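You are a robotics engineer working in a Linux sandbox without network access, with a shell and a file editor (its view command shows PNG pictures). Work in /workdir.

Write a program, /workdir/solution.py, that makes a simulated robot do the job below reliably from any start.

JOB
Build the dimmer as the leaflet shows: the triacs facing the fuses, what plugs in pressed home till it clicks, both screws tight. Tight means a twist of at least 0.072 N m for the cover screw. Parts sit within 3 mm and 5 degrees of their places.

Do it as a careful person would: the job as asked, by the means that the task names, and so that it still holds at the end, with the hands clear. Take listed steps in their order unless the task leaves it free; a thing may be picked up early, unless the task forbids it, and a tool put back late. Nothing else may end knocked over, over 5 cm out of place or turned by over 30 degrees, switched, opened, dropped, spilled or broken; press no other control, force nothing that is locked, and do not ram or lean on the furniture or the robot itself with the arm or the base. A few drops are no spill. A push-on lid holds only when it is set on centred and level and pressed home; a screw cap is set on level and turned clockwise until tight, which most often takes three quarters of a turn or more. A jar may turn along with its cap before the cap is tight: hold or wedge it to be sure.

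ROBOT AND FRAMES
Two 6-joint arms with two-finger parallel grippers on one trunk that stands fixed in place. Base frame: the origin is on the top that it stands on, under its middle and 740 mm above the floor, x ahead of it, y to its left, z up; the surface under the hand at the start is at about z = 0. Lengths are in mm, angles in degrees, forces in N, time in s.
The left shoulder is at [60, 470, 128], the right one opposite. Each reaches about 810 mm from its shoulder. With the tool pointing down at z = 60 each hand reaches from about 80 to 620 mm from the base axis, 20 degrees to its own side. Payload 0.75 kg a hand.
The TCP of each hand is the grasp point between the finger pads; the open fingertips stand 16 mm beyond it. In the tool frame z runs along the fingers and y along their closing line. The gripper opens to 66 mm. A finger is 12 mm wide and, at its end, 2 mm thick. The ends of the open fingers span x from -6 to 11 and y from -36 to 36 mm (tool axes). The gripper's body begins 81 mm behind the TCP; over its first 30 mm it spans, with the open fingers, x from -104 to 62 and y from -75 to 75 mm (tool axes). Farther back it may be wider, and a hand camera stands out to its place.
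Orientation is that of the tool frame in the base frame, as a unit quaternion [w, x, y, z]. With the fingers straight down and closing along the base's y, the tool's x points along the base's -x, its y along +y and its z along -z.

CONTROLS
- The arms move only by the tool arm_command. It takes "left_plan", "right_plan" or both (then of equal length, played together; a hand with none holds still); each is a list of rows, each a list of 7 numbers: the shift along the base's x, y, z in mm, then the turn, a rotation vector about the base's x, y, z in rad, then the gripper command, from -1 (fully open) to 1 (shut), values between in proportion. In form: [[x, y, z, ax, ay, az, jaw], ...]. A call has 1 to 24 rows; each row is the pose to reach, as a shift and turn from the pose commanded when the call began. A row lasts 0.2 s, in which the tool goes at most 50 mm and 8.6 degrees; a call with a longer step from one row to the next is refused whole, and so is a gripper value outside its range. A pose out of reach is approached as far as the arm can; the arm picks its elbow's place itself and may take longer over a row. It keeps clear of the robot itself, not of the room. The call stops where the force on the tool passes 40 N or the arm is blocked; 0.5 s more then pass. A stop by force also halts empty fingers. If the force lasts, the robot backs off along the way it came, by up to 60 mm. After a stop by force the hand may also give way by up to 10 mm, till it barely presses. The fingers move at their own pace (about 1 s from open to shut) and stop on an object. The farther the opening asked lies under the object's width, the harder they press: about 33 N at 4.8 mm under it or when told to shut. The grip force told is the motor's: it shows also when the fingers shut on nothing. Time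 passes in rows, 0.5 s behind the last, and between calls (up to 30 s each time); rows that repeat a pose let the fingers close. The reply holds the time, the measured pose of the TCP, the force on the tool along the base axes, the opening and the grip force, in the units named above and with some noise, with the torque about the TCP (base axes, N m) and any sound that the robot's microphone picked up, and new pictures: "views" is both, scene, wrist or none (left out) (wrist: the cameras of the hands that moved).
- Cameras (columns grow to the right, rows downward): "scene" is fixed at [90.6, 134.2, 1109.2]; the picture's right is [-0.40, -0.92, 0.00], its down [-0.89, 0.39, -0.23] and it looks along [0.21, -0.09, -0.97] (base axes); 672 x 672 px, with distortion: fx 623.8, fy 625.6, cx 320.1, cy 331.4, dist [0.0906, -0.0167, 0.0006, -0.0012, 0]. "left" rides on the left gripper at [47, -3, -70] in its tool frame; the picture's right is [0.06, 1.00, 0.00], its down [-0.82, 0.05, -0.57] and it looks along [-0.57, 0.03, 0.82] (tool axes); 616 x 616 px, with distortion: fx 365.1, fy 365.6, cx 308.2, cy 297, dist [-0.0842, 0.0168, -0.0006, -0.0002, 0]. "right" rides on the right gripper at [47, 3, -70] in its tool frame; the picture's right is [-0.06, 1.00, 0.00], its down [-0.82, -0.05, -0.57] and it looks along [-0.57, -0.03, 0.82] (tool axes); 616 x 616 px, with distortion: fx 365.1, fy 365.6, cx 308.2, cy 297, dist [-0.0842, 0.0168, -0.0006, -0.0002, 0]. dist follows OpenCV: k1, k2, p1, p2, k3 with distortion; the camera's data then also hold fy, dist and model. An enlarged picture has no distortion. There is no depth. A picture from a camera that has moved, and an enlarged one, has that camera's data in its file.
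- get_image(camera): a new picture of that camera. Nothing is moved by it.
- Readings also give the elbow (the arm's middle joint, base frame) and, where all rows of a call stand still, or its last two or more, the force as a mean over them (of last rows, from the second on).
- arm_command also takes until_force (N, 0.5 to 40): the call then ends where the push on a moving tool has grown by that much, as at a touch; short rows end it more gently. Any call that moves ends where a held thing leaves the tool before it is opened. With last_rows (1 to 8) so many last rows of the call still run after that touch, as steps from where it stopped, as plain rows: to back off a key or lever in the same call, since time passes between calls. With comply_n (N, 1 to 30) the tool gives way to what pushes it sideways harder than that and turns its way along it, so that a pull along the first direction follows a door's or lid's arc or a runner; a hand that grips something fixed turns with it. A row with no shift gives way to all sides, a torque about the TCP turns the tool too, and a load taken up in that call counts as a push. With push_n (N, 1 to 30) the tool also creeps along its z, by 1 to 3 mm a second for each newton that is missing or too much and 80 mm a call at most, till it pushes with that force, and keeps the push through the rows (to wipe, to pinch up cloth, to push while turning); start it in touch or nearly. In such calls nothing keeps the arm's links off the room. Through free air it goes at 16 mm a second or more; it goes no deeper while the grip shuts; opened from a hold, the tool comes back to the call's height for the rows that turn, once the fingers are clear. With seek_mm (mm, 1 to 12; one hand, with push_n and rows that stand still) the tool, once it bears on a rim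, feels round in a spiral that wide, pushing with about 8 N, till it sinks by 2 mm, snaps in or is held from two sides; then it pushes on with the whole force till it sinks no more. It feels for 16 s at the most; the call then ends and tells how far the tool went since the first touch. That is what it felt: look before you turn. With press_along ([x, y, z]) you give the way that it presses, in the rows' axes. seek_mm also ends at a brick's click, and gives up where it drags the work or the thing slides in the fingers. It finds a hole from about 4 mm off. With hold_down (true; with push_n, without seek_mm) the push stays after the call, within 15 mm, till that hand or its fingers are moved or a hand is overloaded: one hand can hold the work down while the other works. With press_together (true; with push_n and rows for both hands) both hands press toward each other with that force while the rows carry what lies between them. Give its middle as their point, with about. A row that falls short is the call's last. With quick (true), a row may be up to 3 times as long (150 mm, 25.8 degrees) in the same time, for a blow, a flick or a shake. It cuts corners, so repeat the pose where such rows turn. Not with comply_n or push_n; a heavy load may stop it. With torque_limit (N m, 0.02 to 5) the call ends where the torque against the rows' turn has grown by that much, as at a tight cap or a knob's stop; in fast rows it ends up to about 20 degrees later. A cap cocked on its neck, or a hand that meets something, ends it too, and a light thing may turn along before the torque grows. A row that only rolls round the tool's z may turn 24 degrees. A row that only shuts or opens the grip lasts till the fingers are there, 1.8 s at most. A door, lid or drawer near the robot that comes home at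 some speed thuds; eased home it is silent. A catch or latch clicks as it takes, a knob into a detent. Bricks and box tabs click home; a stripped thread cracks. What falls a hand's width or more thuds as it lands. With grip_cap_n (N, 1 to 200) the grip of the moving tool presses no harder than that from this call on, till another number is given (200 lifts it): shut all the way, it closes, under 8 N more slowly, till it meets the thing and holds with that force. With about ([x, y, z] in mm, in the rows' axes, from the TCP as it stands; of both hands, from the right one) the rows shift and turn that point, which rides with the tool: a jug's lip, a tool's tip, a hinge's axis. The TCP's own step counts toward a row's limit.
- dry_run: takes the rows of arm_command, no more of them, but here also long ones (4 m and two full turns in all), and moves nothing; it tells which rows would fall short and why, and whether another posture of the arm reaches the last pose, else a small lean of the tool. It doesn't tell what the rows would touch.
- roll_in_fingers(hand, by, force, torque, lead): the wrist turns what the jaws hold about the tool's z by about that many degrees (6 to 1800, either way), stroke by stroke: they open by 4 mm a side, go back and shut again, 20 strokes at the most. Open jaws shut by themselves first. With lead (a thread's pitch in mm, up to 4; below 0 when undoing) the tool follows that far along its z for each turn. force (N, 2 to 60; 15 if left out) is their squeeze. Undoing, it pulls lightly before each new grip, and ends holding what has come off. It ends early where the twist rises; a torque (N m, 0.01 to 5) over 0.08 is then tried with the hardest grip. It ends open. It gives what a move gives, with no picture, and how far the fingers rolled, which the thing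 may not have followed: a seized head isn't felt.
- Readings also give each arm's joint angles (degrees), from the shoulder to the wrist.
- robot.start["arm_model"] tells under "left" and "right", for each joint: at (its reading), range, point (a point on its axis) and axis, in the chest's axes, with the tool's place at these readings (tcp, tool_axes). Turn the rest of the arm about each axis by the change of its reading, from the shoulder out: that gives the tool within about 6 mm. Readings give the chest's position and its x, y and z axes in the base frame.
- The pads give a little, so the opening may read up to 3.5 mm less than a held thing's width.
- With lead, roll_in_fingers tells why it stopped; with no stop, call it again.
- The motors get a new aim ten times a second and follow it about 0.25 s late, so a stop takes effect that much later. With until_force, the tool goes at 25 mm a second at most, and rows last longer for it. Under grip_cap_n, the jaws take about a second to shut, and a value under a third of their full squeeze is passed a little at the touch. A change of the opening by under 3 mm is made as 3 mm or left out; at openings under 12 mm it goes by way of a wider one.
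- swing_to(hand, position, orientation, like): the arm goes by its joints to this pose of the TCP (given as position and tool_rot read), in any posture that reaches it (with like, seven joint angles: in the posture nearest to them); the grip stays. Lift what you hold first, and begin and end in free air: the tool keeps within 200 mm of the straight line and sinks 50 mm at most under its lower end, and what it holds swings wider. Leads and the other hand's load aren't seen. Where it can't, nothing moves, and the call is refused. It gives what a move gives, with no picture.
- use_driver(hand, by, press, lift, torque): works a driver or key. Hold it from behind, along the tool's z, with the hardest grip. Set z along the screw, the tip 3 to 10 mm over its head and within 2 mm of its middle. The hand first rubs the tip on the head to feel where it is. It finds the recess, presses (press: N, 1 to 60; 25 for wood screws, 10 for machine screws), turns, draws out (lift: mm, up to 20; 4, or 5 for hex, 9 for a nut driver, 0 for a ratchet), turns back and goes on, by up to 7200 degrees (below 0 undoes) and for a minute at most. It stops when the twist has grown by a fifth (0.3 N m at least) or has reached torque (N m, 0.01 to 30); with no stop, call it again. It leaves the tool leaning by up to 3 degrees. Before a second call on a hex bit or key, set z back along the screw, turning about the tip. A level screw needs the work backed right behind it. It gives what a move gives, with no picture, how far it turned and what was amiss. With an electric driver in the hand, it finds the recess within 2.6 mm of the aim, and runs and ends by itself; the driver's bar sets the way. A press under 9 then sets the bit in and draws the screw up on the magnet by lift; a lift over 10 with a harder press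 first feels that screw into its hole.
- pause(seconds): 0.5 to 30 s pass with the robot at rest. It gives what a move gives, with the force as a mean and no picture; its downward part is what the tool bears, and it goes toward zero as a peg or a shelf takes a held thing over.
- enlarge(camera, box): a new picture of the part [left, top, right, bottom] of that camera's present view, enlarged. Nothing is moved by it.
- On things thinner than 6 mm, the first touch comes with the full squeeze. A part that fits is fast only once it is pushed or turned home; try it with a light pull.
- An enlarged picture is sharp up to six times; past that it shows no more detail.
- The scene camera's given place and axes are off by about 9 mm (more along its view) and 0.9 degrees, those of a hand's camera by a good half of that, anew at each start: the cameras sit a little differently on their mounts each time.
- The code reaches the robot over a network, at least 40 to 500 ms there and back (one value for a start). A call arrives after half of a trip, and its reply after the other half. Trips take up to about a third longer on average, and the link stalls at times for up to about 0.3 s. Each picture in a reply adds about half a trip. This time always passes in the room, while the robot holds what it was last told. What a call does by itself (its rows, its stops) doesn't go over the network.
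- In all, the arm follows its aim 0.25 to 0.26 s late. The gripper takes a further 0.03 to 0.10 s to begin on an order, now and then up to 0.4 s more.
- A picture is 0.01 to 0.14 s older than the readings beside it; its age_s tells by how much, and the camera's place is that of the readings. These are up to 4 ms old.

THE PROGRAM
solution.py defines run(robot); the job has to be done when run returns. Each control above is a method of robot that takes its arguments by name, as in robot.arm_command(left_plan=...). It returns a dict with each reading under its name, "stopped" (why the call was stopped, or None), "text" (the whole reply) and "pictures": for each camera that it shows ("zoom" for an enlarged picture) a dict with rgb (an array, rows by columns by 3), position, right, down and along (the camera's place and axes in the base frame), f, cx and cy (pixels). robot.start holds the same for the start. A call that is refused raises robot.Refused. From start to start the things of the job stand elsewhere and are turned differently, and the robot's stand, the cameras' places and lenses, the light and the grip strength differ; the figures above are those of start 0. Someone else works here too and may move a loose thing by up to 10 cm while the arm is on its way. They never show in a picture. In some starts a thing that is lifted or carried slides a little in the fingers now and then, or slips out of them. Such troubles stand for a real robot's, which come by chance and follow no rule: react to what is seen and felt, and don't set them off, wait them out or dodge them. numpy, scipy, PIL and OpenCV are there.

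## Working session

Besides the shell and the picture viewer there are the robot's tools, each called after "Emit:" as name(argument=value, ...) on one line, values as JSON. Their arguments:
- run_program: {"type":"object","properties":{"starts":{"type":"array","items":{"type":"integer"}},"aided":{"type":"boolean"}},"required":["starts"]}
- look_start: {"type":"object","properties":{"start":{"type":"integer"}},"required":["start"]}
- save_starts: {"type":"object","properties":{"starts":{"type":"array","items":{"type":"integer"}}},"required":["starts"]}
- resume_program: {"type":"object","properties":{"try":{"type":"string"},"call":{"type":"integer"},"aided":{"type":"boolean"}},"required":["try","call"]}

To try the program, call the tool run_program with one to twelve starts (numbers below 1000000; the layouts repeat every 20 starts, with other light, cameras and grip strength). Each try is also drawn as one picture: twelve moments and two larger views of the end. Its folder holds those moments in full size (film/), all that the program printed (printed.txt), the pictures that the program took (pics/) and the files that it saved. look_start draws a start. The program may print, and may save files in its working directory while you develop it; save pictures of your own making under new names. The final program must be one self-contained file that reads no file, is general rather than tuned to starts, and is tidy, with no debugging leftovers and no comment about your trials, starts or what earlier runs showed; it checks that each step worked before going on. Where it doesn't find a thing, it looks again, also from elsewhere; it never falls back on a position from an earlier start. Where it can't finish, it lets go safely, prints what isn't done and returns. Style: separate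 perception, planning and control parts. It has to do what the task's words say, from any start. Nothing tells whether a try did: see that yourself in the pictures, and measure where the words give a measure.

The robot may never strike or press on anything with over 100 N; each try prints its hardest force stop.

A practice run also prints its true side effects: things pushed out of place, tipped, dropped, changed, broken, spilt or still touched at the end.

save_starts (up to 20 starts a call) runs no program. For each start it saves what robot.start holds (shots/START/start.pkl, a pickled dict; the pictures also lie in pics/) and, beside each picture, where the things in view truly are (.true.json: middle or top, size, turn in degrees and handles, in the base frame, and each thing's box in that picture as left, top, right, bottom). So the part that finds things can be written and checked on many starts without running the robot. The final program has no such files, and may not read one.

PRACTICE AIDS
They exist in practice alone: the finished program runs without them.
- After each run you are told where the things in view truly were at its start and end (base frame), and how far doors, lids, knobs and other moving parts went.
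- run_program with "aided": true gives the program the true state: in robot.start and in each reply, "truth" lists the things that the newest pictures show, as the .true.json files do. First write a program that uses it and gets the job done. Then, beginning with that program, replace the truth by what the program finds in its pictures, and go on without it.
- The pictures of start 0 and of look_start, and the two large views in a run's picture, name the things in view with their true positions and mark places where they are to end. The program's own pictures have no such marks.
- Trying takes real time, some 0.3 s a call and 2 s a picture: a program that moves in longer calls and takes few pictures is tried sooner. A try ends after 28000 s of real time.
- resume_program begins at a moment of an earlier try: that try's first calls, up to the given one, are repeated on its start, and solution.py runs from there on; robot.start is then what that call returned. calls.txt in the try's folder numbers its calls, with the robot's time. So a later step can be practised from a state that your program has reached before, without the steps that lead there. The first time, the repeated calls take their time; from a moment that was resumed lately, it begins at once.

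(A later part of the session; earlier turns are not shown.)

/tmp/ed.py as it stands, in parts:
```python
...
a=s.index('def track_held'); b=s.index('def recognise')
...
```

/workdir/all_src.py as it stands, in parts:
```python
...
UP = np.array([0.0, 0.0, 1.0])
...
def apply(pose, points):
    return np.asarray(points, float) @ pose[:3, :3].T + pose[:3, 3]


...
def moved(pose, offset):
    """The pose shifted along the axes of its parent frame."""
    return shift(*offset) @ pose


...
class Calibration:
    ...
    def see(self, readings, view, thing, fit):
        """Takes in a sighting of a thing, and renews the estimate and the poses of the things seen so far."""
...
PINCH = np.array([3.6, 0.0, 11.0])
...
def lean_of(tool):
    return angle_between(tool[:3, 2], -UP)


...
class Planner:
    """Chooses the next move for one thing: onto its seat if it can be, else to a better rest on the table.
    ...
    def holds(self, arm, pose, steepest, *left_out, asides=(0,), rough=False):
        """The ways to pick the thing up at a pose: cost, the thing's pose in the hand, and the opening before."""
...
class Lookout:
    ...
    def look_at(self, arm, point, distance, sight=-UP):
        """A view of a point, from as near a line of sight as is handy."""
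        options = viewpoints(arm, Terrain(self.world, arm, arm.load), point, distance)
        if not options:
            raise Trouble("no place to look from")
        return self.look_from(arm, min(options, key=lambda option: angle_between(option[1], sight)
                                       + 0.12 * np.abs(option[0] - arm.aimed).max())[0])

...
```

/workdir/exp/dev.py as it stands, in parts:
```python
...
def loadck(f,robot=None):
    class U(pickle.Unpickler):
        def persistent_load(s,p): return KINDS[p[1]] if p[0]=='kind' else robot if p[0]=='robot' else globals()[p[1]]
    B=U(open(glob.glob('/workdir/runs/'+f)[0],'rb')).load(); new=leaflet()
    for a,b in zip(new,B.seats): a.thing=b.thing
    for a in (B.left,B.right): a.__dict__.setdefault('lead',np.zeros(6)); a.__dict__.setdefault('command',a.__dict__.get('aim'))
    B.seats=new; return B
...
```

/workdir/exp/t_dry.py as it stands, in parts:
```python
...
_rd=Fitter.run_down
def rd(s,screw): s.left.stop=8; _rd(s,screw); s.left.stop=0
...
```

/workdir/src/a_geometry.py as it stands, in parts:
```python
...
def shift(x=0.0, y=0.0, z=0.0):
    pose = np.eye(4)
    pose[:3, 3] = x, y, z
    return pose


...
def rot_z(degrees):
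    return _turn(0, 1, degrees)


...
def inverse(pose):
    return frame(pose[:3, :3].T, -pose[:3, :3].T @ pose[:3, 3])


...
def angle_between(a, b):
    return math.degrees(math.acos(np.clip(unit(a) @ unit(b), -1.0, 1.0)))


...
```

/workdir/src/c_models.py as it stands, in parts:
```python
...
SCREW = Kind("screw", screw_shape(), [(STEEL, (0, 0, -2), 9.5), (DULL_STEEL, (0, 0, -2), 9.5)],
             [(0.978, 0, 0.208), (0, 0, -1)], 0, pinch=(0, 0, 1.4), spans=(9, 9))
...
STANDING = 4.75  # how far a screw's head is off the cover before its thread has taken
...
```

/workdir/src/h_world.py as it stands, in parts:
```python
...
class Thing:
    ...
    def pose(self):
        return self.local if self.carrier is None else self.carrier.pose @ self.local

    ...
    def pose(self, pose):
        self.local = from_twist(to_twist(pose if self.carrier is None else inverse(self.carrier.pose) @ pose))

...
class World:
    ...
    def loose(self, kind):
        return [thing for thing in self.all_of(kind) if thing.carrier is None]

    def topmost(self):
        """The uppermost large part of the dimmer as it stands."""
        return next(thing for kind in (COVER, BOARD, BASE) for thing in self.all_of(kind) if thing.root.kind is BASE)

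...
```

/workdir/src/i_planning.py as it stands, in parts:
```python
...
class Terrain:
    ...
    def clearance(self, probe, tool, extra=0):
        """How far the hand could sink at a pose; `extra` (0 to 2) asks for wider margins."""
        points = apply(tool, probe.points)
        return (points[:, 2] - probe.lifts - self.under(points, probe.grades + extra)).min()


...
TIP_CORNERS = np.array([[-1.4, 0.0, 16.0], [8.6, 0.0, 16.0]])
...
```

```bash
cd /workdir && cat exp/t_dry.py | head -80; cat res; cat build; nproc; ls runs | tail -30
```

```text
# kinematic dry run of the whole job from a survey checkpoint:  t_dry.py SEEDS run...
from dev import *
import dev,time,traceback
def first_ck(run):
    ck=sorted(glob.glob(glob.glob(f'/workdir/runs/{run}')[0]+'/ck_*.pkl'),key=lambda f:int(f.split('ck_')[1][:-4]))
    return ck[0].split('runs/')[1]
rng=np.random.default_rng(0)
def play(a,rows,**k):
    prev=a.command
    for r in rows:
        p=forward(a.side,r-a.offsets); d,an=gap(prev,p); z=angle_between(prev[:3,2],p[:3,2])
        if d>50 or (an>8.6 and not(z<0.5 and an<24)): print('   LONG ROW',round(d),round(an,1),round(z,1),traceback.extract_stack()[-2].name)
        q=r-a.offsets
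        if (q<(-175,-104,20,-175,-105,-175)).any() or (q>(175,70,178,175,126,175)).any(): print('   LIMIT',q,traceback.extract_stack()[-2].name)
        prev=p
    a.command=a.read=p; a.rows=getattr(a,'rows',0)+len(rows)
    a.opening=max(a.wanted_opening,getattr(a,'stop',0))
    a.reply={'left_moment':[0,0,0.0],'left_grasp_force':0,'right_grasp_force':0}
Arm.play=play; Arm.look=lambda a:None; Arm.look_closely=lambda *a:None; Arm.twist=lambda a,d,ax,t:(a.roll(d/2,ax,4.0),True)[1]; Arm.heard_click=lambda a:True
def measure(s,v,t): return t.pose
Handler.measure=measure; Handler.measure_load=lambda *a:None; Handler.measure_carrier=lambda s,v,c,*a:c.pose
Handler.tell_twins=lambda *a:True; Handler.check_seated=lambda *a:None
dev.balanced=lambda v:v; World.take_stock=lambda *a,**k:None
def calibrate(s,arm,thing,count):
    arm.calibration.sightings=[0]*3; arm.calibration.offsets=rng.normal(0,1,6)*OFFSET_SPREAD*0.7; s.look_at(arm,thing.pose[:3,3],320)
Lookout.calibrate=calibrate
_take=Handler.take
def take(s,thing,move):
    move.arm.stop=thing.kind.span(move.hold)-1; return _take(s,thing,move)
Handler.take=take
_rd=Fitter.run_down
def rd(s,screw): s.left.stop=8; _rd(s,screw); s.left.stop=0
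Fitter.run_down=rd
_route=dev.route; FAILS=[]
def route_(arm,terrain,probe,start,goal):
    t=time.time()
    try: r=_route(arm,terrain,probe,start,goal)
    except Trouble:
        print('   NO WAY',arm.side,arm.load and arm.load.kind.name,[f.name for f in traceback.extract_stack()[-5:-2]],start,goal,forward(arm.side,start)[:3,3],forward(arm.side,goal)[:3,3])
        return [goal]
    if time.time()-t>2: print('   slow route %.1f'%(time.time()-t))
    return r
dev.route=route_
def shake(B):
    W=B.world
    for th in rng.permutation(np.array(W.things,object)):
        if th.kind in (BASE,HOLDER,BLOCK,FUSE) or rng.random()<0.4: continue
        T=Terrain(W,B.left,th)
        for k in range(30):
            p=moved(turned(th.pose,rot_z(rng.uniform(-1,1)*(20 if th.kind.radius>50 else 180)),th.pose[:3,3]),(*rng.uniform(-70,70,2),0))
            if T.under(apply(p,th.kind.skin),3).max()<0.5: th.pose=p; break
def dry(run,seed):
    global rng
    rng=np.random.default_rng(seed); B=loadck(first_ck(run))
    if seed: shake(B)
    n=[0]; _ch=B.choose
    def choose(*a):
        r=_ch(*a); n[0]+=1
        if VERB or r[2].rough or r[1].kind is HOLDER: print('  ',r[2].arm.side,r[1].kind.name,r[1].pose[:2,3].round(),round(r[2].cost),r[2].final or r[2].target[:2,3].round(),'ROUGH'*r[2].rough,ASKED[0],'%.0fs'%(time.time()-t))
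        return r
    B.choose=choose; t=time.time()
    for i,(w,act,*args) in enumerate(B.steps()):
        if i==0 or (i==20 and B.driver_home is None): continue
        B.world.tried.clear()
        try: act(*args)
        except Trouble as e:
            print('  ',i,w,'TROUBLE',e,B.handled and B.handled.pose[:3,3])
            if args and args[0].thing is None:
                seat=args[0]; th=(B.world.loose(seat.kind) or [Thing(seat.kind,np.eye(4))])[0]
                if B.left.load: th=B.left.load
                if th not in B.world.things: B.world.things.append(th)
                th.carrier=B.world.all_of(seat.carrier)[0]; th.local=seat.pose; seat.thing=th; B.left.load=None
    print(run,seed,'moves',n[0],'rows',B.left.rows,getattr(B.right,'rows',0),'asked',ASKED[0],'%.0fs'%(time.time()-t),flush=True); ASKED[0]=0
VERB='v' in sys.argv
if __name__=='__main__':
    for run in sys.argv[2:]:
        for seed in map(int,sys.argv[1].split(',')) if run!='v' else (): dry(run,seed)
#!/bin/bash
# ./res RUNDIR CALL SEATS  -> cfg + build
cd /workdir; echo "{\"ck\":\"$1/ck_$2.pkl\",\"seats\":[$3]}" > cfg.json; [ "$1" = - ] && echo "{\"seats\":[$3]}" > cfg.json; ./build exp/harness.py exp/${4:-go}.py
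#!/bin/bash
# ./build [experiment files...]  -> solution.py
cd /workdir; cat src/[a-z]_*.py "$@" > solution.py; python3 -m pyflakes solution.py 2>/dev/null; python3 -c "import ast;ast.parse(open('/workdir/solution.py').read())"
2
051_start0
052_start111
052_start112
052_start113
052_start114
052_start115
052_start116
052_start117
052_start118
052_start119
052_start122
053_start11
054_start120
054_start124
054_start131
054_start132
054_start133
054_start134
054_start136
054_start137
054_start138
054_start142
055_start102
055_start104
055_start109
055_start115
055_start124
055_start133
055_start134
055_start142
```

```bash
cd /workdir && python3 - <<'EOF'
s=open('exp/t_dry.py').read()
s=s.replace("def rd(s,screw): s.left.stop=8; _rd(s,screw); s.left.stop=0","def rd(s,seat,h): s.left.stop=8; _rd(s,seat,h); s.left.stop=0")
s=s.replace("Fitter.run_down=rd","Fitter.run_down=rd\ndef see(s,seat):\n    s.look_at(s.left,(s.world.topmost().pose@seat.pose)[:3,3],140); return None if seat.thing is None else 1.0\nFitter.see_screw=see")
open('exp/t_dry.py','w').write(s)
EOF
./res - 0 "0,13,14,15,16,17,18,19"; cat exp/harness.py exp/go.py; ls -d runs/05[0-4]* | tr '\n' ' '
```

```text
# ---- dev harness ----
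import pickle,time,traceback,os,sys,io,json
np.set_printoptions(precision=2,suppress=True,linewidth=170)
_log=open('log.txt','w')
CFG=json.load(open('/workdir/cfg.json'))
_clock=[0.0,0,0]
def P(*a): print('[%d|%.0f]'%(_clock[1],_clock[0]),*a,file=_log,flush=True)
def tw(T):
    t=to_twist(T); return np.r_[t[:3],np.degrees(t[3:])]
def pack(v):
    return dict(rgb=cv2.imencode('.png',v.rgb)[1],focal=v.focal,centre=v.centre,dist=v.dist,pose=v.pose,fingers=[(f[1],2*abs(f[0][0].points[0,1])) for f in v.fingers])
KINDS={k.name:k for k in STOCK}
_shapes={id(k.solids):k.name for k in STOCK}
def SHOW(tag,view,kind,pose,others):
    os.makedirs('show',exist_ok=True); _clock[2]+=1
    pickle.dump(dict(view=pack(view),kind=kind.name,pose=pose,others=[(_shapes[id(s)],p) for s,p in others if id(s) in _shapes]),open('show/%04d_%03d_%s.pkl'%(_clock[1],_clock[2],tag),'wb'))
class Spy:
    def __init__(s,robot): s._r=robot; s.start=robot.start; s.Refused=robot.Refused
    def __getattr__(s,name):
        def call(**kw):
            _clock[1]+=1; r=getattr(s._r,name)(**kw); _clock[0]=r.get('clock',_clock[0])
            extra=[l for l in r['text'].split('\n') if l and not l.startswith(('left_','right_','clock','chest','left joints allow','right joints allow'))]
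            if extra and name not in('get_image','enlarge'): P(name,'|'.join(extra)[:400])
            return r
        return call
class _Pk(pickle.Pickler):
    def persistent_id(s,o):
        if isinstance(o,Kind): return ('kind',o.name)
        if isinstance(o,Spy): return ('robot',)
        if isinstance(o,type) and o.__name__ in globals() and globals()[o.__name__] is o and o.__name__ not in('Rotation',): return ('class',o.__name__)
def save_state(B):
    for a in (B.left,B.right): a.reply={k:v for k,v in a.reply.items() if k!='pictures'}; a.heard=a.heard[-200:]
    _Pk(open('ck_%d.pkl'%_clock[1],'wb'),2).dump(B); P('CHECKPOINT',_clock[1])
def load_state(f,robot):
    class U(pickle.Unpickler):
        def persistent_load(s,p): return KINDS[p[1]] if p[0]=='kind' else robot if p[0]=='robot' else globals()[p[1]]
    _clock[1]=int(f.split('ck_')[1][:-4]); B=U(open(f,'rb')).load()
    new=leaflet()
    for a in (B.left,B.right): a.__dict__.setdefault('lead',np.zeros(6)); a.__dict__.setdefault('command',a.__dict__.get('aim')); a.__dict__.setdefault('taken',None); a.__dict__.setdefault('bias',np.zeros(3))
    for k in ('mirages','tried'): B.world.__dict__.setdefault(k,[])
    B.__dict__.setdefault('handled',None)
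    for a,b in zip(new,B.seats): a.thing=b.thing
    B.seats=new
    return B
def begin(robot):
    robot=Spy(robot); cfg=CFG
    if cfg.get('ck'): return load_state('/workdir/runs/'+cfg['ck'],robot),cfg
    return Builder(robot),cfg
import resource
_steps,_attempt=Builder.steps,Builder.attempt
def steps(self): return [(f'{i} {s[0]}',*s[1:]) for i,s in enumerate(_steps(self)) if not CFG.get('seats') or i in CFG['seats']]
def attempt(self,words,*a):
    P('STEP',words); r=_attempt(self,words,*a)
    if r: save_state(self)
    return r
Builder.steps,Builder.attempt=steps,attempt
def run(robot):
    try: begin(robot)[0].build()
    except Exception: P(traceback.format_exc())
    P('END rss',resource.getrusage(0).ru_maxrss//1024,'cpu',round(time.process_time()))
runs/050_start101 runs/050_start102 runs/050_start103 runs/050_start104 runs/050_start105 runs/050_start106 runs/050_start107 runs/050_start108 runs/050_start109 runs/050_start110 runs/051_start0 runs/052_start111 runs/052_start112 runs/052_start113 runs/052_start114 runs/052_start115 runs/052_start116 runs/052_start117 runs/052_start118 runs/052_start119 runs/052_start122 runs/053_start11 runs/054_start120 runs/054_start124 runs/054_start131 runs/054_start132 runs/054_start133 runs/054_start134 runs/054_start136 runs/054_start137 runs/054_start138 runs/054_start142 
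```

```bash
cd /workdir && (nohup ./py exp/t_dry.py 0 050_start101 050_start102 050_start103 050_start104 050_start105 050_start106 050_start107 050_start108 050_start109 050_start110 051_start0 052_start111 052_start112 052_start113 052_start114 052_start115 052_start116 052_start117 052_start118 052_start119 > /tmp/dry.txt 2>&1 &)
```

```text
(no output)
```

Emit:
run_program(starts=[124,134,109,115,104,133])

```text
start 124: the program did not end by itself; ended at 14125 s after 77638 calls; force stops 0; side effects: none; picture: runs/056_start124/film.png
truly, at the start (base frame, mm): dimmer board middle [490.0, -27.0, 31.0], turned -92.0 degrees; ring choke middle [312.0, 409.0, 7.0], turned -157.0 degrees; ring choke middle [234.0, 271.0, 7.0], turned -6.0 degrees; dimmer cover middle [518.0, 476.0, 41.0], turned -88.0 degrees; cartridge fuse middle [365.0, 434.0, 11.0], turned -106.0 degrees; triac module middle [210.0, 510.0, 9.0], turned 180.0 degrees; yellow capacitor middle [162.0, 250.0, 6.0], turned -131.0 degrees; terminal block middle [343.0, -74.0, 7.0], turned -97.0 degrees; black knob middle [370.0, -13.0, 9.0], turned 127.0 degrees; cover screw middle [498.0, 319.0, 3.0], turned 18.0 degrees; cartridge fuse middle [407.0, 422.0, 11.0], turned -106.0 degrees; triac module middle [252.0, 71.0, 9.0], turned -115.0 degrees; yellow capacitor middle [89.0, -21.0, 6.0], turned -113.0 degrees; terminal block middle [289.0, -20.0, 7.0], turned -45.0 degrees; black knob middle [482.0, 110.0, 9.0], turned 12.0 degrees; cover screw middle [341.0, 53.0, 3.0], turned -132.0 degrees
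truly, at the end (base frame, mm): dimmer board middle [490.0, -27.0, 31.0], turned -92.0 degrees; ring choke middle [312.0, 409.0, 7.0], turned -157.0 degrees; ring choke middle [234.0, 271.0, 7.0], turned -6.0 degrees; dimmer cover middle [370.0, 215.0, 49.0], turned -90.0 degrees; cartridge fuse middle [365.0, 434.0, 11.0], turned -106.0 degrees; triac module middle [210.0, 510.0, 9.0], turned 180.0 degrees; yellow capacitor middle [162.0, 250.0, 6.0], turned -131.0 degrees; terminal block middle [343.0, -74.0, 7.0], turned -97.0 degrees; black knob middle [370.0, -13.0, 9.0], turned 127.0 degrees; cover screw middle [498.0, 319.0, 3.0], turned 18.0 degrees; cartridge fuse middle [407.0, 422.0, 11.0], turned -106.0 degrees; triac module middle [252.0, 71.0, 9.0], turned -115.0 degrees; yellow capacitor middle [89.0, -21.0, 6.0], turned -113.0 degrees; terminal block middle [289.0, -20.0, 7.0], turned -45.0 degrees; black knob middle [482.0, 110.0, 9.0], turned 12.0 degrees; cover screw middle [341.0, 53.0, 3.0], turned -132.0 degrees

start 134: the program ran to its end; ended at 9173 s after 18118 calls; force stops 0; side effects: none; picture: runs/056_start134/film.png
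truly, at the start (base frame, mm): dimmer board middle [468.0, -46.0, 31.0], turned -88.0 degrees; ring choke middle [219.0, 509.0, 7.0], turned -179.0 degrees; ring choke middle [98.0, 291.0, 7.0], turned -13.0 degrees; dimmer cover middle [449.0, 515.0, 41.0], turned 99.0 degrees; cartridge fuse middle [238.0, 423.0, 11.0], turned -67.0 degrees; triac module middle [482.0, 366.0, 9.0], turned -15.0 degrees; yellow capacitor middle [234.0, -118.0, 6.0], turned -1.0 degrees; terminal block middle [94.0, -4.0, 7.0], turned -118.0 degrees; black knob middle [251.0, 5.0, 9.0], turned -174.0 degrees; cover screw middle [424.0, 368.0, 3.0], turned 82.0 degrees; cartridge fuse middle [279.0, 440.0, 11.0], turned -67.0 degrees; triac module middle [155.0, 213.0, 9.0], turned 44.0 degrees; yellow capacitor middle [183.0, 13.0, 6.0], turned -149.0 degrees; terminal block middle [207.0, 289.0, 7.0], turned -128.0 degrees; black knob middle [104.0, 102.0, 9.0], turned -118.0 degrees; cover screw middle [484.0, 91.0, 3.0], turned 31.0 degrees
truly, at the end (base frame, mm): dimmer board middle [468.0, -46.0, 31.0], turned -88.0 degrees; ring choke middle [98.0, 291.0, 7.0], turned -13.0 degrees; dimmer cover middle [370.0, 216.0, 49.0], turned -90.0 degrees; cartridge fuse middle [238.0, 423.0, 11.0], turned -67.0 degrees; triac module middle [482.0, 366.0, 9.0], turned -15.0 degrees; yellow capacitor middle [234.0, -118.0, 6.0], turned -1.0 degrees; terminal block middle [94.0, -4.0, 7.0], turned -118.0 degrees; black knob middle [251.0, 5.0, 9.0], turned -174.0 degrees; cover screw middle [424.0, 368.0, 3.0], turned 82.0 degrees; cartridge fuse middle [279.0, 440.0, 11.0], turned -67.0 degrees; triac module middle [155.0, 213.0, 9.0], turned 44.0 degrees; yellow capacitor middle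 [183.0, 13.0, 6.0], turned -149.0 degrees; terminal block middle [207.0, 289.0, 7.0], turned -128.0 degrees; black knob middle [104.0, 102.0, 9.0], turned -118.0 degrees; cover screw middle [484.0, 91.0, 3.0], turned 31.0 degrees; orange relay middle [253.0, 362.0, 10.0], turned -178.0 degrees
Could not 14 fit the screw yet: there is no way to take the screw.
Could not 14 fit the screw yet: there is no way to take the screw.
Could not 14 fit the screw yet: there is no way to take the screw.
Could not 14 fit the screw yet: there is no way to take the screw.
Could not 14 fit the screw yet: there is no way to take the screw.
Could not 14 fit the screw yet: there is no way to take the screw.
Could not 14 fit the screw yet: there is no way to take the screw.
Could not 14 fit the screw yet: there is no way to take the screw.
Not done: 14 fit the screw, 15 fit the screw, 16 run the screw down, 17 run the screw down, 18 tighten the screw, 19 tighten the screw.

start 109: the program did not end by itself; ended at 21440 s after 52231 calls; force stops 0; side effects: none; picture: runs/056_start109/film.png
truly, at the start (base frame, mm): dimmer board middle [465.0, -19.0, 31.0], turned -70.0 degrees; ring choke middle [202.0, 412.0, 7.0], turned 0.0 degrees; ring choke middle [199.0, 180.0, 7.0], turned -111.0 degrees; dimmer cover middle [487.0, 443.0, 41.0], turned -93.0 degrees; triac module middle [169.0, 247.0, 9.0], turned 111.0 degrees; yellow capacitor middle [480.0, 145.0, 6.0], turned -84.0 degrees; terminal block middle [321.0, 42.0, 7.0], turned -45.0 degrees; black knob middle [154.0, 66.0, 9.0], turned 138.0 degrees; cover screw middle [251.0, 387.0, 3.0], turned 180.0 degrees; cartridge fuse middle [224.0, 518.0, 11.0], turned -70.0 degrees; triac module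 middle [353.0, 499.0, 9.0], turned -154.0 degrees; yellow capacitor middle [217.0, 81.0, 6.0], turned 134.0 degrees; terminal block middle [138.0, -25.0, 7.0], turned 139.0 degrees; black knob middle [228.0, -36.0, 9.0], turned -50.0 degrees; cover screw middle [504.0, 303.0, 3.0], turned 36.0 degrees; orange relay middle [291.0, 434.0, 10.0], turned 75.0 degrees
truly, at the end (base frame, mm): dimmer board middle [465.0, -19.0, 31.0], turned -70.0 degrees; ring choke middle [202.0, 412.0, 7.0], turned 0.0 degrees; ring choke middle [199.0, 180.0, 7.0], turned -111.0 degrees; dimmer cover middle [370.0, 215.0, 49.0], turned -90.0 degrees; triac module middle [169.0, 247.0, 9.0], turned 111.0 degrees; yellow capacitor middle [480.0, 145.0, 6.0], turned -84.0 degrees; terminal block middle [321.0, 42.0, 7.0], turned -45.0 degrees; black knob middle [154.0, 66.0, 9.0], turned 138.0 degrees; cover screw middle [251.0, 387.0, 3.0], turned 180.0 degrees; cartridge fuse middle [224.0, 518.0, 11.0], turned -70.0 degrees; triac module middle [353.0, 499.0, 9.0], turned -154.0 degrees; yellow capacitor middle [217.0, 81.0, 6.0], turned 134.0 degrees; terminal block middle [138.0, -25.0, 7.0], turned 139.0 degrees; black knob middle [228.0, -36.0, 9.0], turned -50.0 degrees; orange relay middle [291.0, 434.0, 10.0], turned 75.0 degrees; dimmer chassis middle [356.0, 215.0, 29.0], turned -90.0 degrees
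Could not 14 fit the screw yet: there is no way to take the screw.
Could not 14 fit the screw yet: there is no way to take the screw.

start 115: the program did not end by itself; ended at 14862 s after 71554 calls; force stops 0; side effects: none; picture: runs/056_start115/film.png
truly, at the start (base frame, mm): dimmer board middle [454.0, -123.0, 31.0], turned -2.0 degrees; ring choke middle [118.0, 150.0, 7.0], turned 155.0 degrees; ring choke middle [228.0, 326.0, 7.0], turned -53.0 degrees; dimmer cover middle [422.0, 416.0, 41.0], turned -178.0 degrees; cartridge fuse middle [227.0, 446.0, 11.0], turned -85.0 degrees; triac module middle [259.0, 382.0, 9.0], turned -130.0 degrees; yellow capacitor middle [286.0, -26.0, 6.0], turned -111.0 degrees; terminal block middle [152.0, 34.0, 7.0], turned 3.0 degrees; black knob middle [72.0, 97.0, 9.0], turned -25.0 degrees; cover screw middle [269.0, 296.0, 3.0], turned 114.0 degrees; cartridge fuse middle [271.0, 449.0, 11.0], turned -85.0 degrees; triac module middle [174.0, 312.0, 9.0], turned 13.0 degrees; yellow capacitor middle [151.0, 97.0, 6.0], turned 173.0 degrees; terminal block middle [401.0, -2.0, 7.0], turned 41.0 degrees; black knob middle [161.0, -122.0, 9.0], turned -16.0 degrees; cover screw middle [215.0, -8.0, 3.0], turned 116.0 degrees
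truly, at the end (base frame, mm): dimmer board middle [454.0, -123.0, 31.0], turned -2.0 degrees; ring choke middle [118.0, 150.0, 7.0], turned 155.0 degrees; ring choke middle [228.0, 326.0, 7.0], turned -53.0 degrees; dimmer cover middle [320.0, 166.0, 49.0], turned -90.0 degrees; cartridge fuse middle [227.0, 446.0, 11.0], turned -85.0 degrees; triac module middle [259.0, 382.0, 9.0], turned -130.0 degrees; yellow capacitor middle [286.0, -26.0, 6.0], turned -111.0 degrees; terminal block middle [152.0, 34.0, 7.0], turned 3.0 degrees; black knob middle [72.0, 97.0, 9.0], turned -25.0 degrees; cover screw middle [269.0, 296.0, 3.0], turned 114.0 degrees; cartridge fuse middle [271.0, 449.0, 11.0], turned -85.0 degrees; triac module middle [174.0, 312.0, 9.0], turned 13.0 degrees; yellow capacitor middle [151.0, 97.0, 6.0], turned 173.0 degrees; terminal block middle [401.0, -2.0, 7.0], turned 41.0 degrees; black knob middle [161.0, -122.0, 9.0], turned -16.0 degrees; cover screw middle [215.0, -8.0, 3.0], turned 116.0 degrees

start 104: the simulator could not run this start; take another

start 133: the simulator could not run this start; take another
```

```bash
cd /workdir; pgrep -af t_dry; cat /tmp/dry.txt | cut -c1-200 | head -70; grep -v "dry_run\|app \|cand" runs/056_start134/log.txt | grep -n "STEP 14" ; grep -v "dry_run\|app " runs/056_start134/log.txt | sed -n '/STEP 14/,$p' | head -30 | cut -c1-220
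```

```text
   left fuse holder [217. 503.] 54 [254. 511.]  0 6s
   14 fit the screw TROUBLE there is no way to take the screw [379.    67.49   4.54]
   15 fit the screw TROUBLE the screw is not to be found [379.    67.49   4.54]
050_start101 0 moves 28 rows 3969 294 asked 20379 1858s
   left fuse holder [200. 455.] 54 [238. 451.]  0 8s
   14 fit the screw TROUBLE there is no way to take the screw [364.63 314.84   4.54]
   15 fit the screw TROUBLE the screw is not to be found [364.63 314.84   4.54]
050_start102 0 moves 26 rows 3701 142 asked 91471 2411s
   14 fit the screw TROUBLE there is no way to take the screw [ 513.42 -145.62    4.54]
   15 fit the screw TROUBLE the screw is not to be found [ 513.42 -145.62    4.54]
050_start103 0 moves 26 rows 3640 159 asked 28160 2269s
   14 fit the screw TROUBLE there is no way to take the screw [339.4   52.7    4.54]
   15 fit the screw TROUBLE the screw is not to be found [339.4   52.7    4.54]
050_start104 0 moves 25 rows 3756 169 asked 59537 2314s
   14 fit the screw TROUBLE there is no way to take the screw [488.54 118.31   4.54]
   15 fit the screw TROUBLE the screw is not to be found [488.54 118.31   4.54]
050_start105 0 moves 26 rows 4099 0 asked 28824 2201s
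   14 fit the screw TROUBLE there is no way to take the screw [364.29 342.29   4.54]
   15 fit the screw TROUBLE the screw is not to be found [364.29 342.29   4.54]
050_start106 0 moves 25 rows 3635 199 asked 15787 1146s
   14 fit the screw TROUBLE there is no way to take the screw [211.12 164.45   4.54]
   15 fit the screw TROUBLE the screw is not to be found [211.12 164.45   4.54]
050_start107 0 moves 25 rows 3835 0 asked 32539 1636s
   14 fit the screw TROUBLE there is no way to take the screw [245.29 113.24   4.54]
   15 fit the screw TROUBLE the screw is not to be found [245.29 113.24   4.54]
050_start108 0 moves 26 rows 4034 0 asked 105287 3776s
   left fuse holder [206. 517.] 54 [242. 529.]  0 2s
   14 fit the screw TROUBLE there is no way to take the screw [257.23 391.99   4.54]
   15 fit the screw TROUBLE the screw is not to be found [257.23 391.99   4.54]
050_start109 0 moves 24 rows 3650 0 asked 3810 1609s
   14 fit the screw TROUBLE there is no way to take the screw [376.88 353.06   4.54]
   15 fit the screw TROUBLE the screw is not to be found [376.88 353.06   4.54]
050_start110 0 moves 27 rows 3924 174 asked 86630 1887s
Traceback (most recent call last):
  File "/workdir/exp/t_dry.py", line 80, in <module>
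    for seed in map(int,sys.argv[1].split(',')) if run!='v' else (): dry(run,seed)
                                                                     ~~~^^^^^^^^^^
  File "/workdir/exp/t_dry.py", line 57, in dry
    rng=np.random.default_rng(seed); B=loadck(first_ck(run))
                                              ~~~~~~~~^^^^^
  File "/workdir/exp/t_dry.py", line 6, in first_ck
    return ck[0].split('runs/')[1]
           ~~^^^
IndexError: list index out of range
21:[78|215] STEP 14 fit the screw
[78|215] STEP 14 fit the screw
[80|221]   carrier cover 0.93 836 [-0.11  0.1   0.38  0.15  0.1   0.24]
[81|221]   seated 0.22 [-4.02  2.97 -0.29] 1.2
[83|226]   carrier cover 0.94 552 [-0.6  -0.76 -0.51  0.26  0.31 -0.3 ]
[84|226]   seated 0.23 [-4.   -2.88 -0.18] 0.8
[3800|226] TROUBLE 14 fit the screw there is no way to take the screw
[3807|2147]   carrier cover 0.95 854 [0.7  0.68 0.34 0.14 0.   0.08]
[3807|2147]   cand screw 0.63 [490.74  96.47   4.63] 1 False
[3807|2147]   cand screw 0.17 [499.11 385.51   4.63] 0 True
[3809|2152]   carrier cover 0.91 817 [-0.2  -0.02  0.61  0.12  0.09  0.24]
[3810|2152]   seated 0.2 [-4.09  2.98 -0.39] 1.4
[3812|2158]   carrier cover 0.92 555 [-0.26 -0.58 -0.39  0.29  0.32 -0.33]
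[3813|2158]   seated 0.23 [-3.92 -2.99 -0.14] 0.8
[7069|2158] TROUBLE 14 fit the screw there is no way to take the screw
[7076|3872]   carrier cover 0.95 858 [0.3  0.63 0.24 0.15 0.06 0.11]
[7076|3872]   cand screw 0.46 [430.01 373.68   4.63] 1 False
[7078|3877]   carrier cover 0.93 838 [-0.01  0.15  0.66  0.18  0.12  0.24]
[7079|3877]   seated 0.21 [-4.12  3.01 -0.33] 1.2
[7081|3882]   carrier cover 0.94 532 [-0.41 -0.81 -0.67  0.33  0.27 -0.4 ]
[7082|3882]   seated 0.24 [-3.83 -2.83 -0.13] 0.7
[10334|3882] TROUBLE 14 fit the screw there is no way to take the screw
[10341|5607]   carrier cover 0.95 857 [ 0.71  0.71  0.27  0.13 -0.    0.18]
[10341|5607]   cand screw 0.59 [490.96  96.49   4.63] 1 False
[10341|5607]   cand screw 0.59 [491.    96.44   4.63] 1 False
[10341|5607]   cand screw 0.59 [490.96  96.49   4.63] 1 False
[10341|5607]   cand screw 0.37 [624.03 328.59   4.63] 1 False
[10341|5607]   cand screw 0.36 [642.9  354.4    4.63] 1 False
[10341|5607]   cand screw 0.35 [657.02  24.58   4.63] 1 False
[10341|5607]   cand screw 0.32 [631.18 361.48   4.63] 1 False
[10341|5607]   cand screw 0.19 [499.18 386.26   4.63] 1 True
```

```bash
cd /workdir && grep -n "def onto_seat" -A12 bak/src_0430/i_planning.py; grep -n "told" src/g_calibration.py; grep -h "MOVE left screw" runs/055_start*/log.txt | cut -c1-150 | head -40
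```

```text
247:    def onto_seat(self, pose, seat, goal, *left_out):
248-        arm, steepest = self.arms[0], 55 if self.kind is SCREW else seat.steepest
249-        holds = self.holds(arm, pose, steepest, *left_out)
250-        return min(self.pairings(arm, holds, goal, seat.steepest, True), key=lambda move: move.cost, default=None)
251-
252-    def spots(self, arm):
253-        """Free places on the table within an arm's reach, the best for the left arm first."""
254-        heights = self.terrain(arm, self.thing).layers[0]
255-        room = cv2.distanceTransform(np.uint8(heights < 0.5), cv2.DIST_L2, 3)[::20, ::20].ravel()
256-        places = np.indices(heights[::20, ::20].shape).reshape(2, -1).T * 20 + GRID_CORNER
257-        own, left = (np.linalg.norm(places - SHOULDERS[side][:2], axis=1) for side in (arm.side, "left"))
258-        near = np.linalg.norm(places - self.thing.pose[:2, 3], axis=1)
259-        costs = 0.3 * np.maximum(75 - room, 0) + 0.08 * np.maximum(np.abs(left - 370) - 70, 0) + 0.02 * near
18:    def __init__(self, side, told):
19:        self.side, self.told = side, told
24:        return forward(self.side, readings + self.offsets) @ self.mount @ self.told
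33:            self.mount = inverse(self.told @ self.fingers[0])
47:            return np.concatenate([values, scale @ to_twist(self.mount @ self.told @ seen),
[87|214] MOVE left screw [363.85 312.3    4.54] cost 17 lean 50 28 True
[1611|686] MOVE left screw [100.    80.     4.54] cost 17 lean 50 28 True
[1624|716] MOVE left screw [299.99  -7.02   4.54] cost 5 lean 0 0 [ 60.   120.     4.54]
[1641|753] MOVE left screw [ 60.   120.     4.54] cost 17 lean 50 28 True
[75|182] MOVE left screw [341.38  53.84   4.54] cost 4 lean 0 0 [180.   140.     4.54]
[91|219] MOVE left screw [180.   140.     4.54] cost 16 lean 50 28 True
[180|344] MOVE left screw [497.6  317.28   4.54] cost 2 lean 0 0 [500.   380.     4.54]
[196|379] MOVE left screw [500.   380.     4.54] cost 21 lean 45 33 True
[241|464] MOVE left screw [499.38 380.3    4.54] cost 52 lean 45 33 True
[292|552] MOVE left screw [495.86 377.91   4.54] cost 79 lean 50 28 True
[353|657] MOVE left screw [491.78 375.36   4.54] cost 106 lean 50 28 True
[364|678] MOVE left screw [493.97 377.65   4.54] cost 16 lean 50 28 True
[375|702] MOVE left screw [366.73 294.85  64.05] cost 4 lean 0 0 [500.   380.     4.04]
[73|184] MOVE left screw [257.47 391.38   4.54] cost 4 lean 0 0 [380.   400.     4.54]
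[88|221] MOVE left screw [380.   400.     4.54] cost 20 lean 50 28 True
[293|510] MOVE left screw [510.42 311.57   4.54] cost 16 lean 0 0 [480.   400.     4.54]
[311|555] MOVE left screw [480.   400.     4.54] cost 32 lean 45 33 True
[76|185] MOVE left screw [201.68 -18.75   4.54] cost 5 lean 0 0 [  0.   160.     4.54]
[95|229] MOVE left screw [  0.   160.     4.54] cost 21 lean 45 33 True
[289|490] MOVE left screw [264.64 286.97   4.54] cost 50 lean 45 45 [340.   340.     4.54]
[307|530] MOVE left screw [340.   340.     4.54] cost 45 lean 45 33 True
[74|174] MOVE left screw [341.76  56.3    4.54] cost 4 lean 0 0 [180.   140.     4.54]
[91|212] MOVE left screw [180.   140.     4.54] cost 16 lean 50 28 True
[225|388] MOVE left screw [495.87 319.46   4.54] cost 2 lean 0 0 [500.   380.     4.54]
[242|428] MOVE left screw [500.   380.     4.54] cost 28 lean 45 33 True
[293|518] MOVE left screw [499.52 380.76   4.54] cost 57 lean 45 33 True
[352|614] MOVE left screw [497.67 380.11   4.54] cost 87 lean 45 33 True
[405|698] MOVE left screw [362.36 296.88  64.03] cost 4 lean 0 0 [500.   400.     4.04]
[473|903] MOVE left screw [492.1  372.05   4.54] cost 126 lean 45 33 True
[82|230] MOVE left screw [255.53 117.25   4.54] cost 2 lean 0 0 [180.   120.     4.54]
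[97|269] MOVE left screw [180.   120.     4.54] cost 16 lean 50 28 True
[286|592] MOVE left screw [247.94 368.41   4.54] cost 6 lean 0 0 [440.   520.     4.54]
[303|637] MOVE left screw [440.   520.     4.54] cost 16 lean 50 28 True
[307|649] MOVE left screw [433.29 514.69   4.54] cost 16 lean 50 28 True
[79|215] MOVE left screw [491.08  96.68   4.54] cost 17 lean 10 10 [200.   120.     4.54]
[95|252] MOVE left screw [200.   120.     4.54] cost 16 lean 50 28 True
[99|260] MOVE left screw [197.51 114.87   4.54] cost 16 lean 50 28 True
[113|290] MOVE left screw [430.99 374.16   4.54] cost 1 lean 0 0 [400.   400.     4.54]
[131|335] MOVE left screw [400.   400.     4.54] cost 46 lean 50 28 True
[225|491] MOVE left screw [203.3  128.88   4.54] cost 16 lean 50 28 True
```

```bash
cd /workdir && grep -n "def angle_between" -A3 src/a_geometry.py; cat > exp/t_ask.py <<'EOF'
from dev import *
import time
ck=sorted(glob.glob('/workdir/runs/056_start134/ck_*.pkl'))[-1].split('runs/')[1]; print(ck)
B=loadck(ck)
th=B.world.loose(SCREW)[0]; print(B.left.calibration.told[:3,3])
pl=Planner(B.world,(B.left,B.right),th)
for yaw in (0,90,180,270):
    pose=shift(200,120)@rot_z(yaw)@SCREW.rests[0]
    for c,h,o in pl.holds(B.left,pose,55,th):
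        print(yaw,round(c),h[:3,2].round(2),round(lean_of(pose@inverse(h))),round(angle_between(h[:3,2],B.left.calibration.told[:3,3]-PINCH)))
EOF
timeout 100 ./py exp/t_ask.py | awk '$NF<70 || NR<3' | head -40
```

```text
101:def angle_between(a, b):
102-    return math.degrees(math.acos(np.clip(unit(a) @ unit(b), -1.0, 1.0)))
103-
104-
056_start134/ck_78.pkl
[ 46.49  -3.13 -69.57]
0 5 [-0.62 -0.   -0.79] 40 66
0 5 [-0.54 -0.   -0.84] 45 61
0 0 [ 0.98  0.   -0.21] 0 50
0 1 [ 1.    0.   -0.04] 10 60
0 1 [ 0.93  0.   -0.37] 10 40
0 2 [ 0.85  0.   -0.53] 20 30
0 4 [ 0.74  0.   -0.67] 30 20
0 4 [ 0.68  0.   -0.73] 35 15
0 5 [ 0.62  0.   -0.79] 40 10
90 5 [-0.62 -0.   -0.79] 40 66
90 5 [-0.54 -0.   -0.84] 45 61
90 1 [ 0.98  0.   -0.21] 0 50
90 1 [ 1.    0.   -0.04] 10 60
90 6 [ 0.93  0.   -0.37] 10 40
90 9 [ 0.85  0.   -0.53] 20 30
180 0 [ 0.98  0.   -0.21] 0 50
180 1 [ 1.    0.   -0.04] 10 60
180 1 [ 0.93  0.   -0.37] 10 40
180 2 [ 0.85  0.   -0.53] 20 30
270 12 [-0.62 -0.   -0.79] 40 66
270 0 [ 0.98  0.   -0.21] 0 50
270 1 [ 1.    0.   -0.04] 10 60
270 1 [ 0.93  0.   -0.37] 10 40
270 2 [ 0.85  0.   -0.53] 20 30
270 12 [ 0.74  0.   -0.67] 30 20
270 14 [ 0.68  0.   -0.73] 35 15
270 12 [ 0.62  0.   -0.79] 40 10
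270 8 [ 0.54  0.   -0.84] 45 5
270 7 [ 0.47  0.   -0.88] 50 2
```

```bash
cd /workdir && diff bak/src_0430/c_models.py src/c_models.py; sed -n 1,75p src/i_planning.py; cat >> exp/t_ask.py <<'EOF'
seat=[s for s in B.seats if s.kind is SCREW][0]; goal=B.world.topmost().pose@seat.pose
pose=shift(200,120)@rot_z(270)@SCREW.rests[0]
T=pl.terrain(B.left,th)
for c,h,o in pl.holds(B.left,pose,55,th):
    if h[0,2]>0 and h[2,2]<-0.7:
        tool=goal@inverse(h); print('X',round(lean_of(pose@inverse(h))),'tips over cover',(apply(tool,TIP_CORNERS)[:,2]-goal[2,3]+STANDING).round(2),[round(max(T.clearance(pl.probe(15),moved(goal@a@inverse(h),dz*UP)) for a in SCREW.symmetries),2) for dz in (0,1,2)],0)
EOF
timeout 100 ./py exp/t_ask.py | grep ^X
```

```text
120,122c120,122
<     return [lathe([(0, 4.5), (3, 4.5), (4, 3.6)], STEEL, shiny=True),
<             lathe([(-12, 1.6), (-11, 2.3), (0, 2.3)], STEEL, shiny=True),
<             rod(3.6, 3.98, 4.02, STEEL, solid=False), rod(2.88, 4.0, 4.04, STEEL, solid=False, shiny=True)]
---
>     return [lathe([(0, 4.5), (3.1, 4.5), (4, 3.676)], STEEL, shiny=True),
>             lathe([(-12, 1.7), (-10.8, 2.44), (0, 2.44)], STEEL, shiny=True),
>             rod(3.676, 3.98, 4.02, STEEL, solid=False), rod(2.896, 4.0, 4.04, STEEL, solid=False, shiny=True)]
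165a166,167
> RECESS_DEPTH = 2.15
> STANDING = 4.75  # how far a screw's head is off the cover before its thread has taken
211c213
<             *(Seat(SCREW, COVER, shift(s * 80, 0, COVER_HEIGHT + 6), 6, 46) for s in SIDES),
---
>             *(Seat(SCREW, COVER, shift(s * 80, 0, COVER_HEIGHT + STANDING), 7.25, 46, proud=1.5) for s in SIDES),
# ======================================================================================
# Planning, part 1: room for the hand
# ======================================================================================

WIDEST = 66.0
PARKED = np.array([0.0, -15.0, 92.0, 0.0, 103.0, 0.0])


class Trouble(Exception):
    """A step did not go as planned; it may be tried again."""


class Probe:
    """Points on the hand and its load, in the tool's frame; those far from the fingertips want more room."""

    FINGER = np.vstack([solid.skin(spacing) for solid, spacing in zip(finger_shape(0)[2:], (2.5, 6))])
    BODY = np.vstack([solid.skin(9) for solid in hand_shape()])

    def __init__(self, opening, load=None):
        finger = self.FINGER + (0, opening / 2, 0)
        points = np.vstack([finger, finger * (1, -1, 1), self.BODY])
        far = 16 - points[:, 2]
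        if load is not None:
            points = np.vstack([points, apply(load.local, load.kind.skin)])
            far = np.r_[far, np.zeros(len(load.kind.skin))]
        self.points, self.grades, self.lifts = points, np.searchsorted((25, 60), far), 0.5 + 0.05 * far
        self.marks = points[np.r_[points.argmin(0), points.argmax(0)]]

    def lowest(self, tool):
        return (self.points @ tool[2, :3]).min() + tool[2, 3]


class Terrain:
    """The height of everything that one arm has to keep off, grown sideways by a series of margins."""

    MARGINS = (1, 2, 4, 7, 11)

    def __init__(self, world, arm, *left_out):
        outlines = [apply(thing.pose, solid.points) for thing in world.things for solid in thing.kind.solids
                    if solid.solid and thing not in left_out]
        outlines += [solid.points for solid in arm.fixtures()]
        heights = np.zeros(GRID_SIZE, np.float32)
        for points in sorted(outlines, key=lambda points: points[:, 2].max()):
            corners = cv2.convexHull(np.int32((points[:, 1::-1] - GRID_CORNER[::-1] - 0.5) * 16))
            cv2.fillConvexPoly(heights, corners, float(points[:, 2].max()), shift=4)
        heights = np.maximum(heights, world.strange_heights())
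        self.layers = np.array([cv2.dilate(heights, cv2.getStructuringElement(cv2.MORPH_ELLIPSE, (2 * r + 1, 2 * r + 1)))
                                for r in self.MARGINS])

    def under(self, points, grades):
        cells = np.clip(points[:, :2] - GRID_CORNER, 0, GRID_SIZE - 1).astype(int)
        return self.layers[grades, cells[:, 0], cells[:, 1]]

    def clearance(self, probe, tool, extra=0):
        """How far the hand could sink at a pose; `extra` (0 to 2) asks for wider margins."""
        points = apply(tool, probe.points)
        return (points[:, 2] - probe.lifts - self.under(points, probe.grades + extra)).min()


def raised(arm, tool, rise):
    """Joint angles that lift the tool from a pose, as straight up as the arm's reach lets them."""
    outward = unit((tool[:3, 3] - SHOULDERS[arm.side]) * (1, 1, 0))
    for share in (0.0, -0.15, 0.15, -0.3, 0.3, -0.5, 0.5, -0.8, 0.8):
        higher = arm.reach(moved(tool, rise * (UP + share * outward)))
        if higher is not None:
            return higher
    return None


def tucked(arm, joints):
    """The same posture with the hand at a middle distance from the shoulder, where it can swing freely."""
    tool = forward(arm.side, joints)
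    outward = (tool[:3, 3] - SHOULDERS[arm.side]) * (1, 1, 0)
    for radius in (280, 330, 380, 430, 480):
        nearer = arm.reach(moved(tool, unit(outward) * radius - outward))
X 35 tips over cover [-0.24  6.58] [np.float64(-0.75), np.float64(0.25), np.float64(1.25)] 0
X 40 tips over cover [-0.18  5.98] [np.float64(-0.69), np.float64(0.31), np.float64(1.31)] 0
X 45 tips over cover [-0.07  5.38] [np.float64(-0.58), np.float64(0.42), np.float64(1.42)] 0
X 50 tips over cover [0.08 4.77] [np.float64(-0.43), np.float64(0.57), np.float64(1.57)] 0
```

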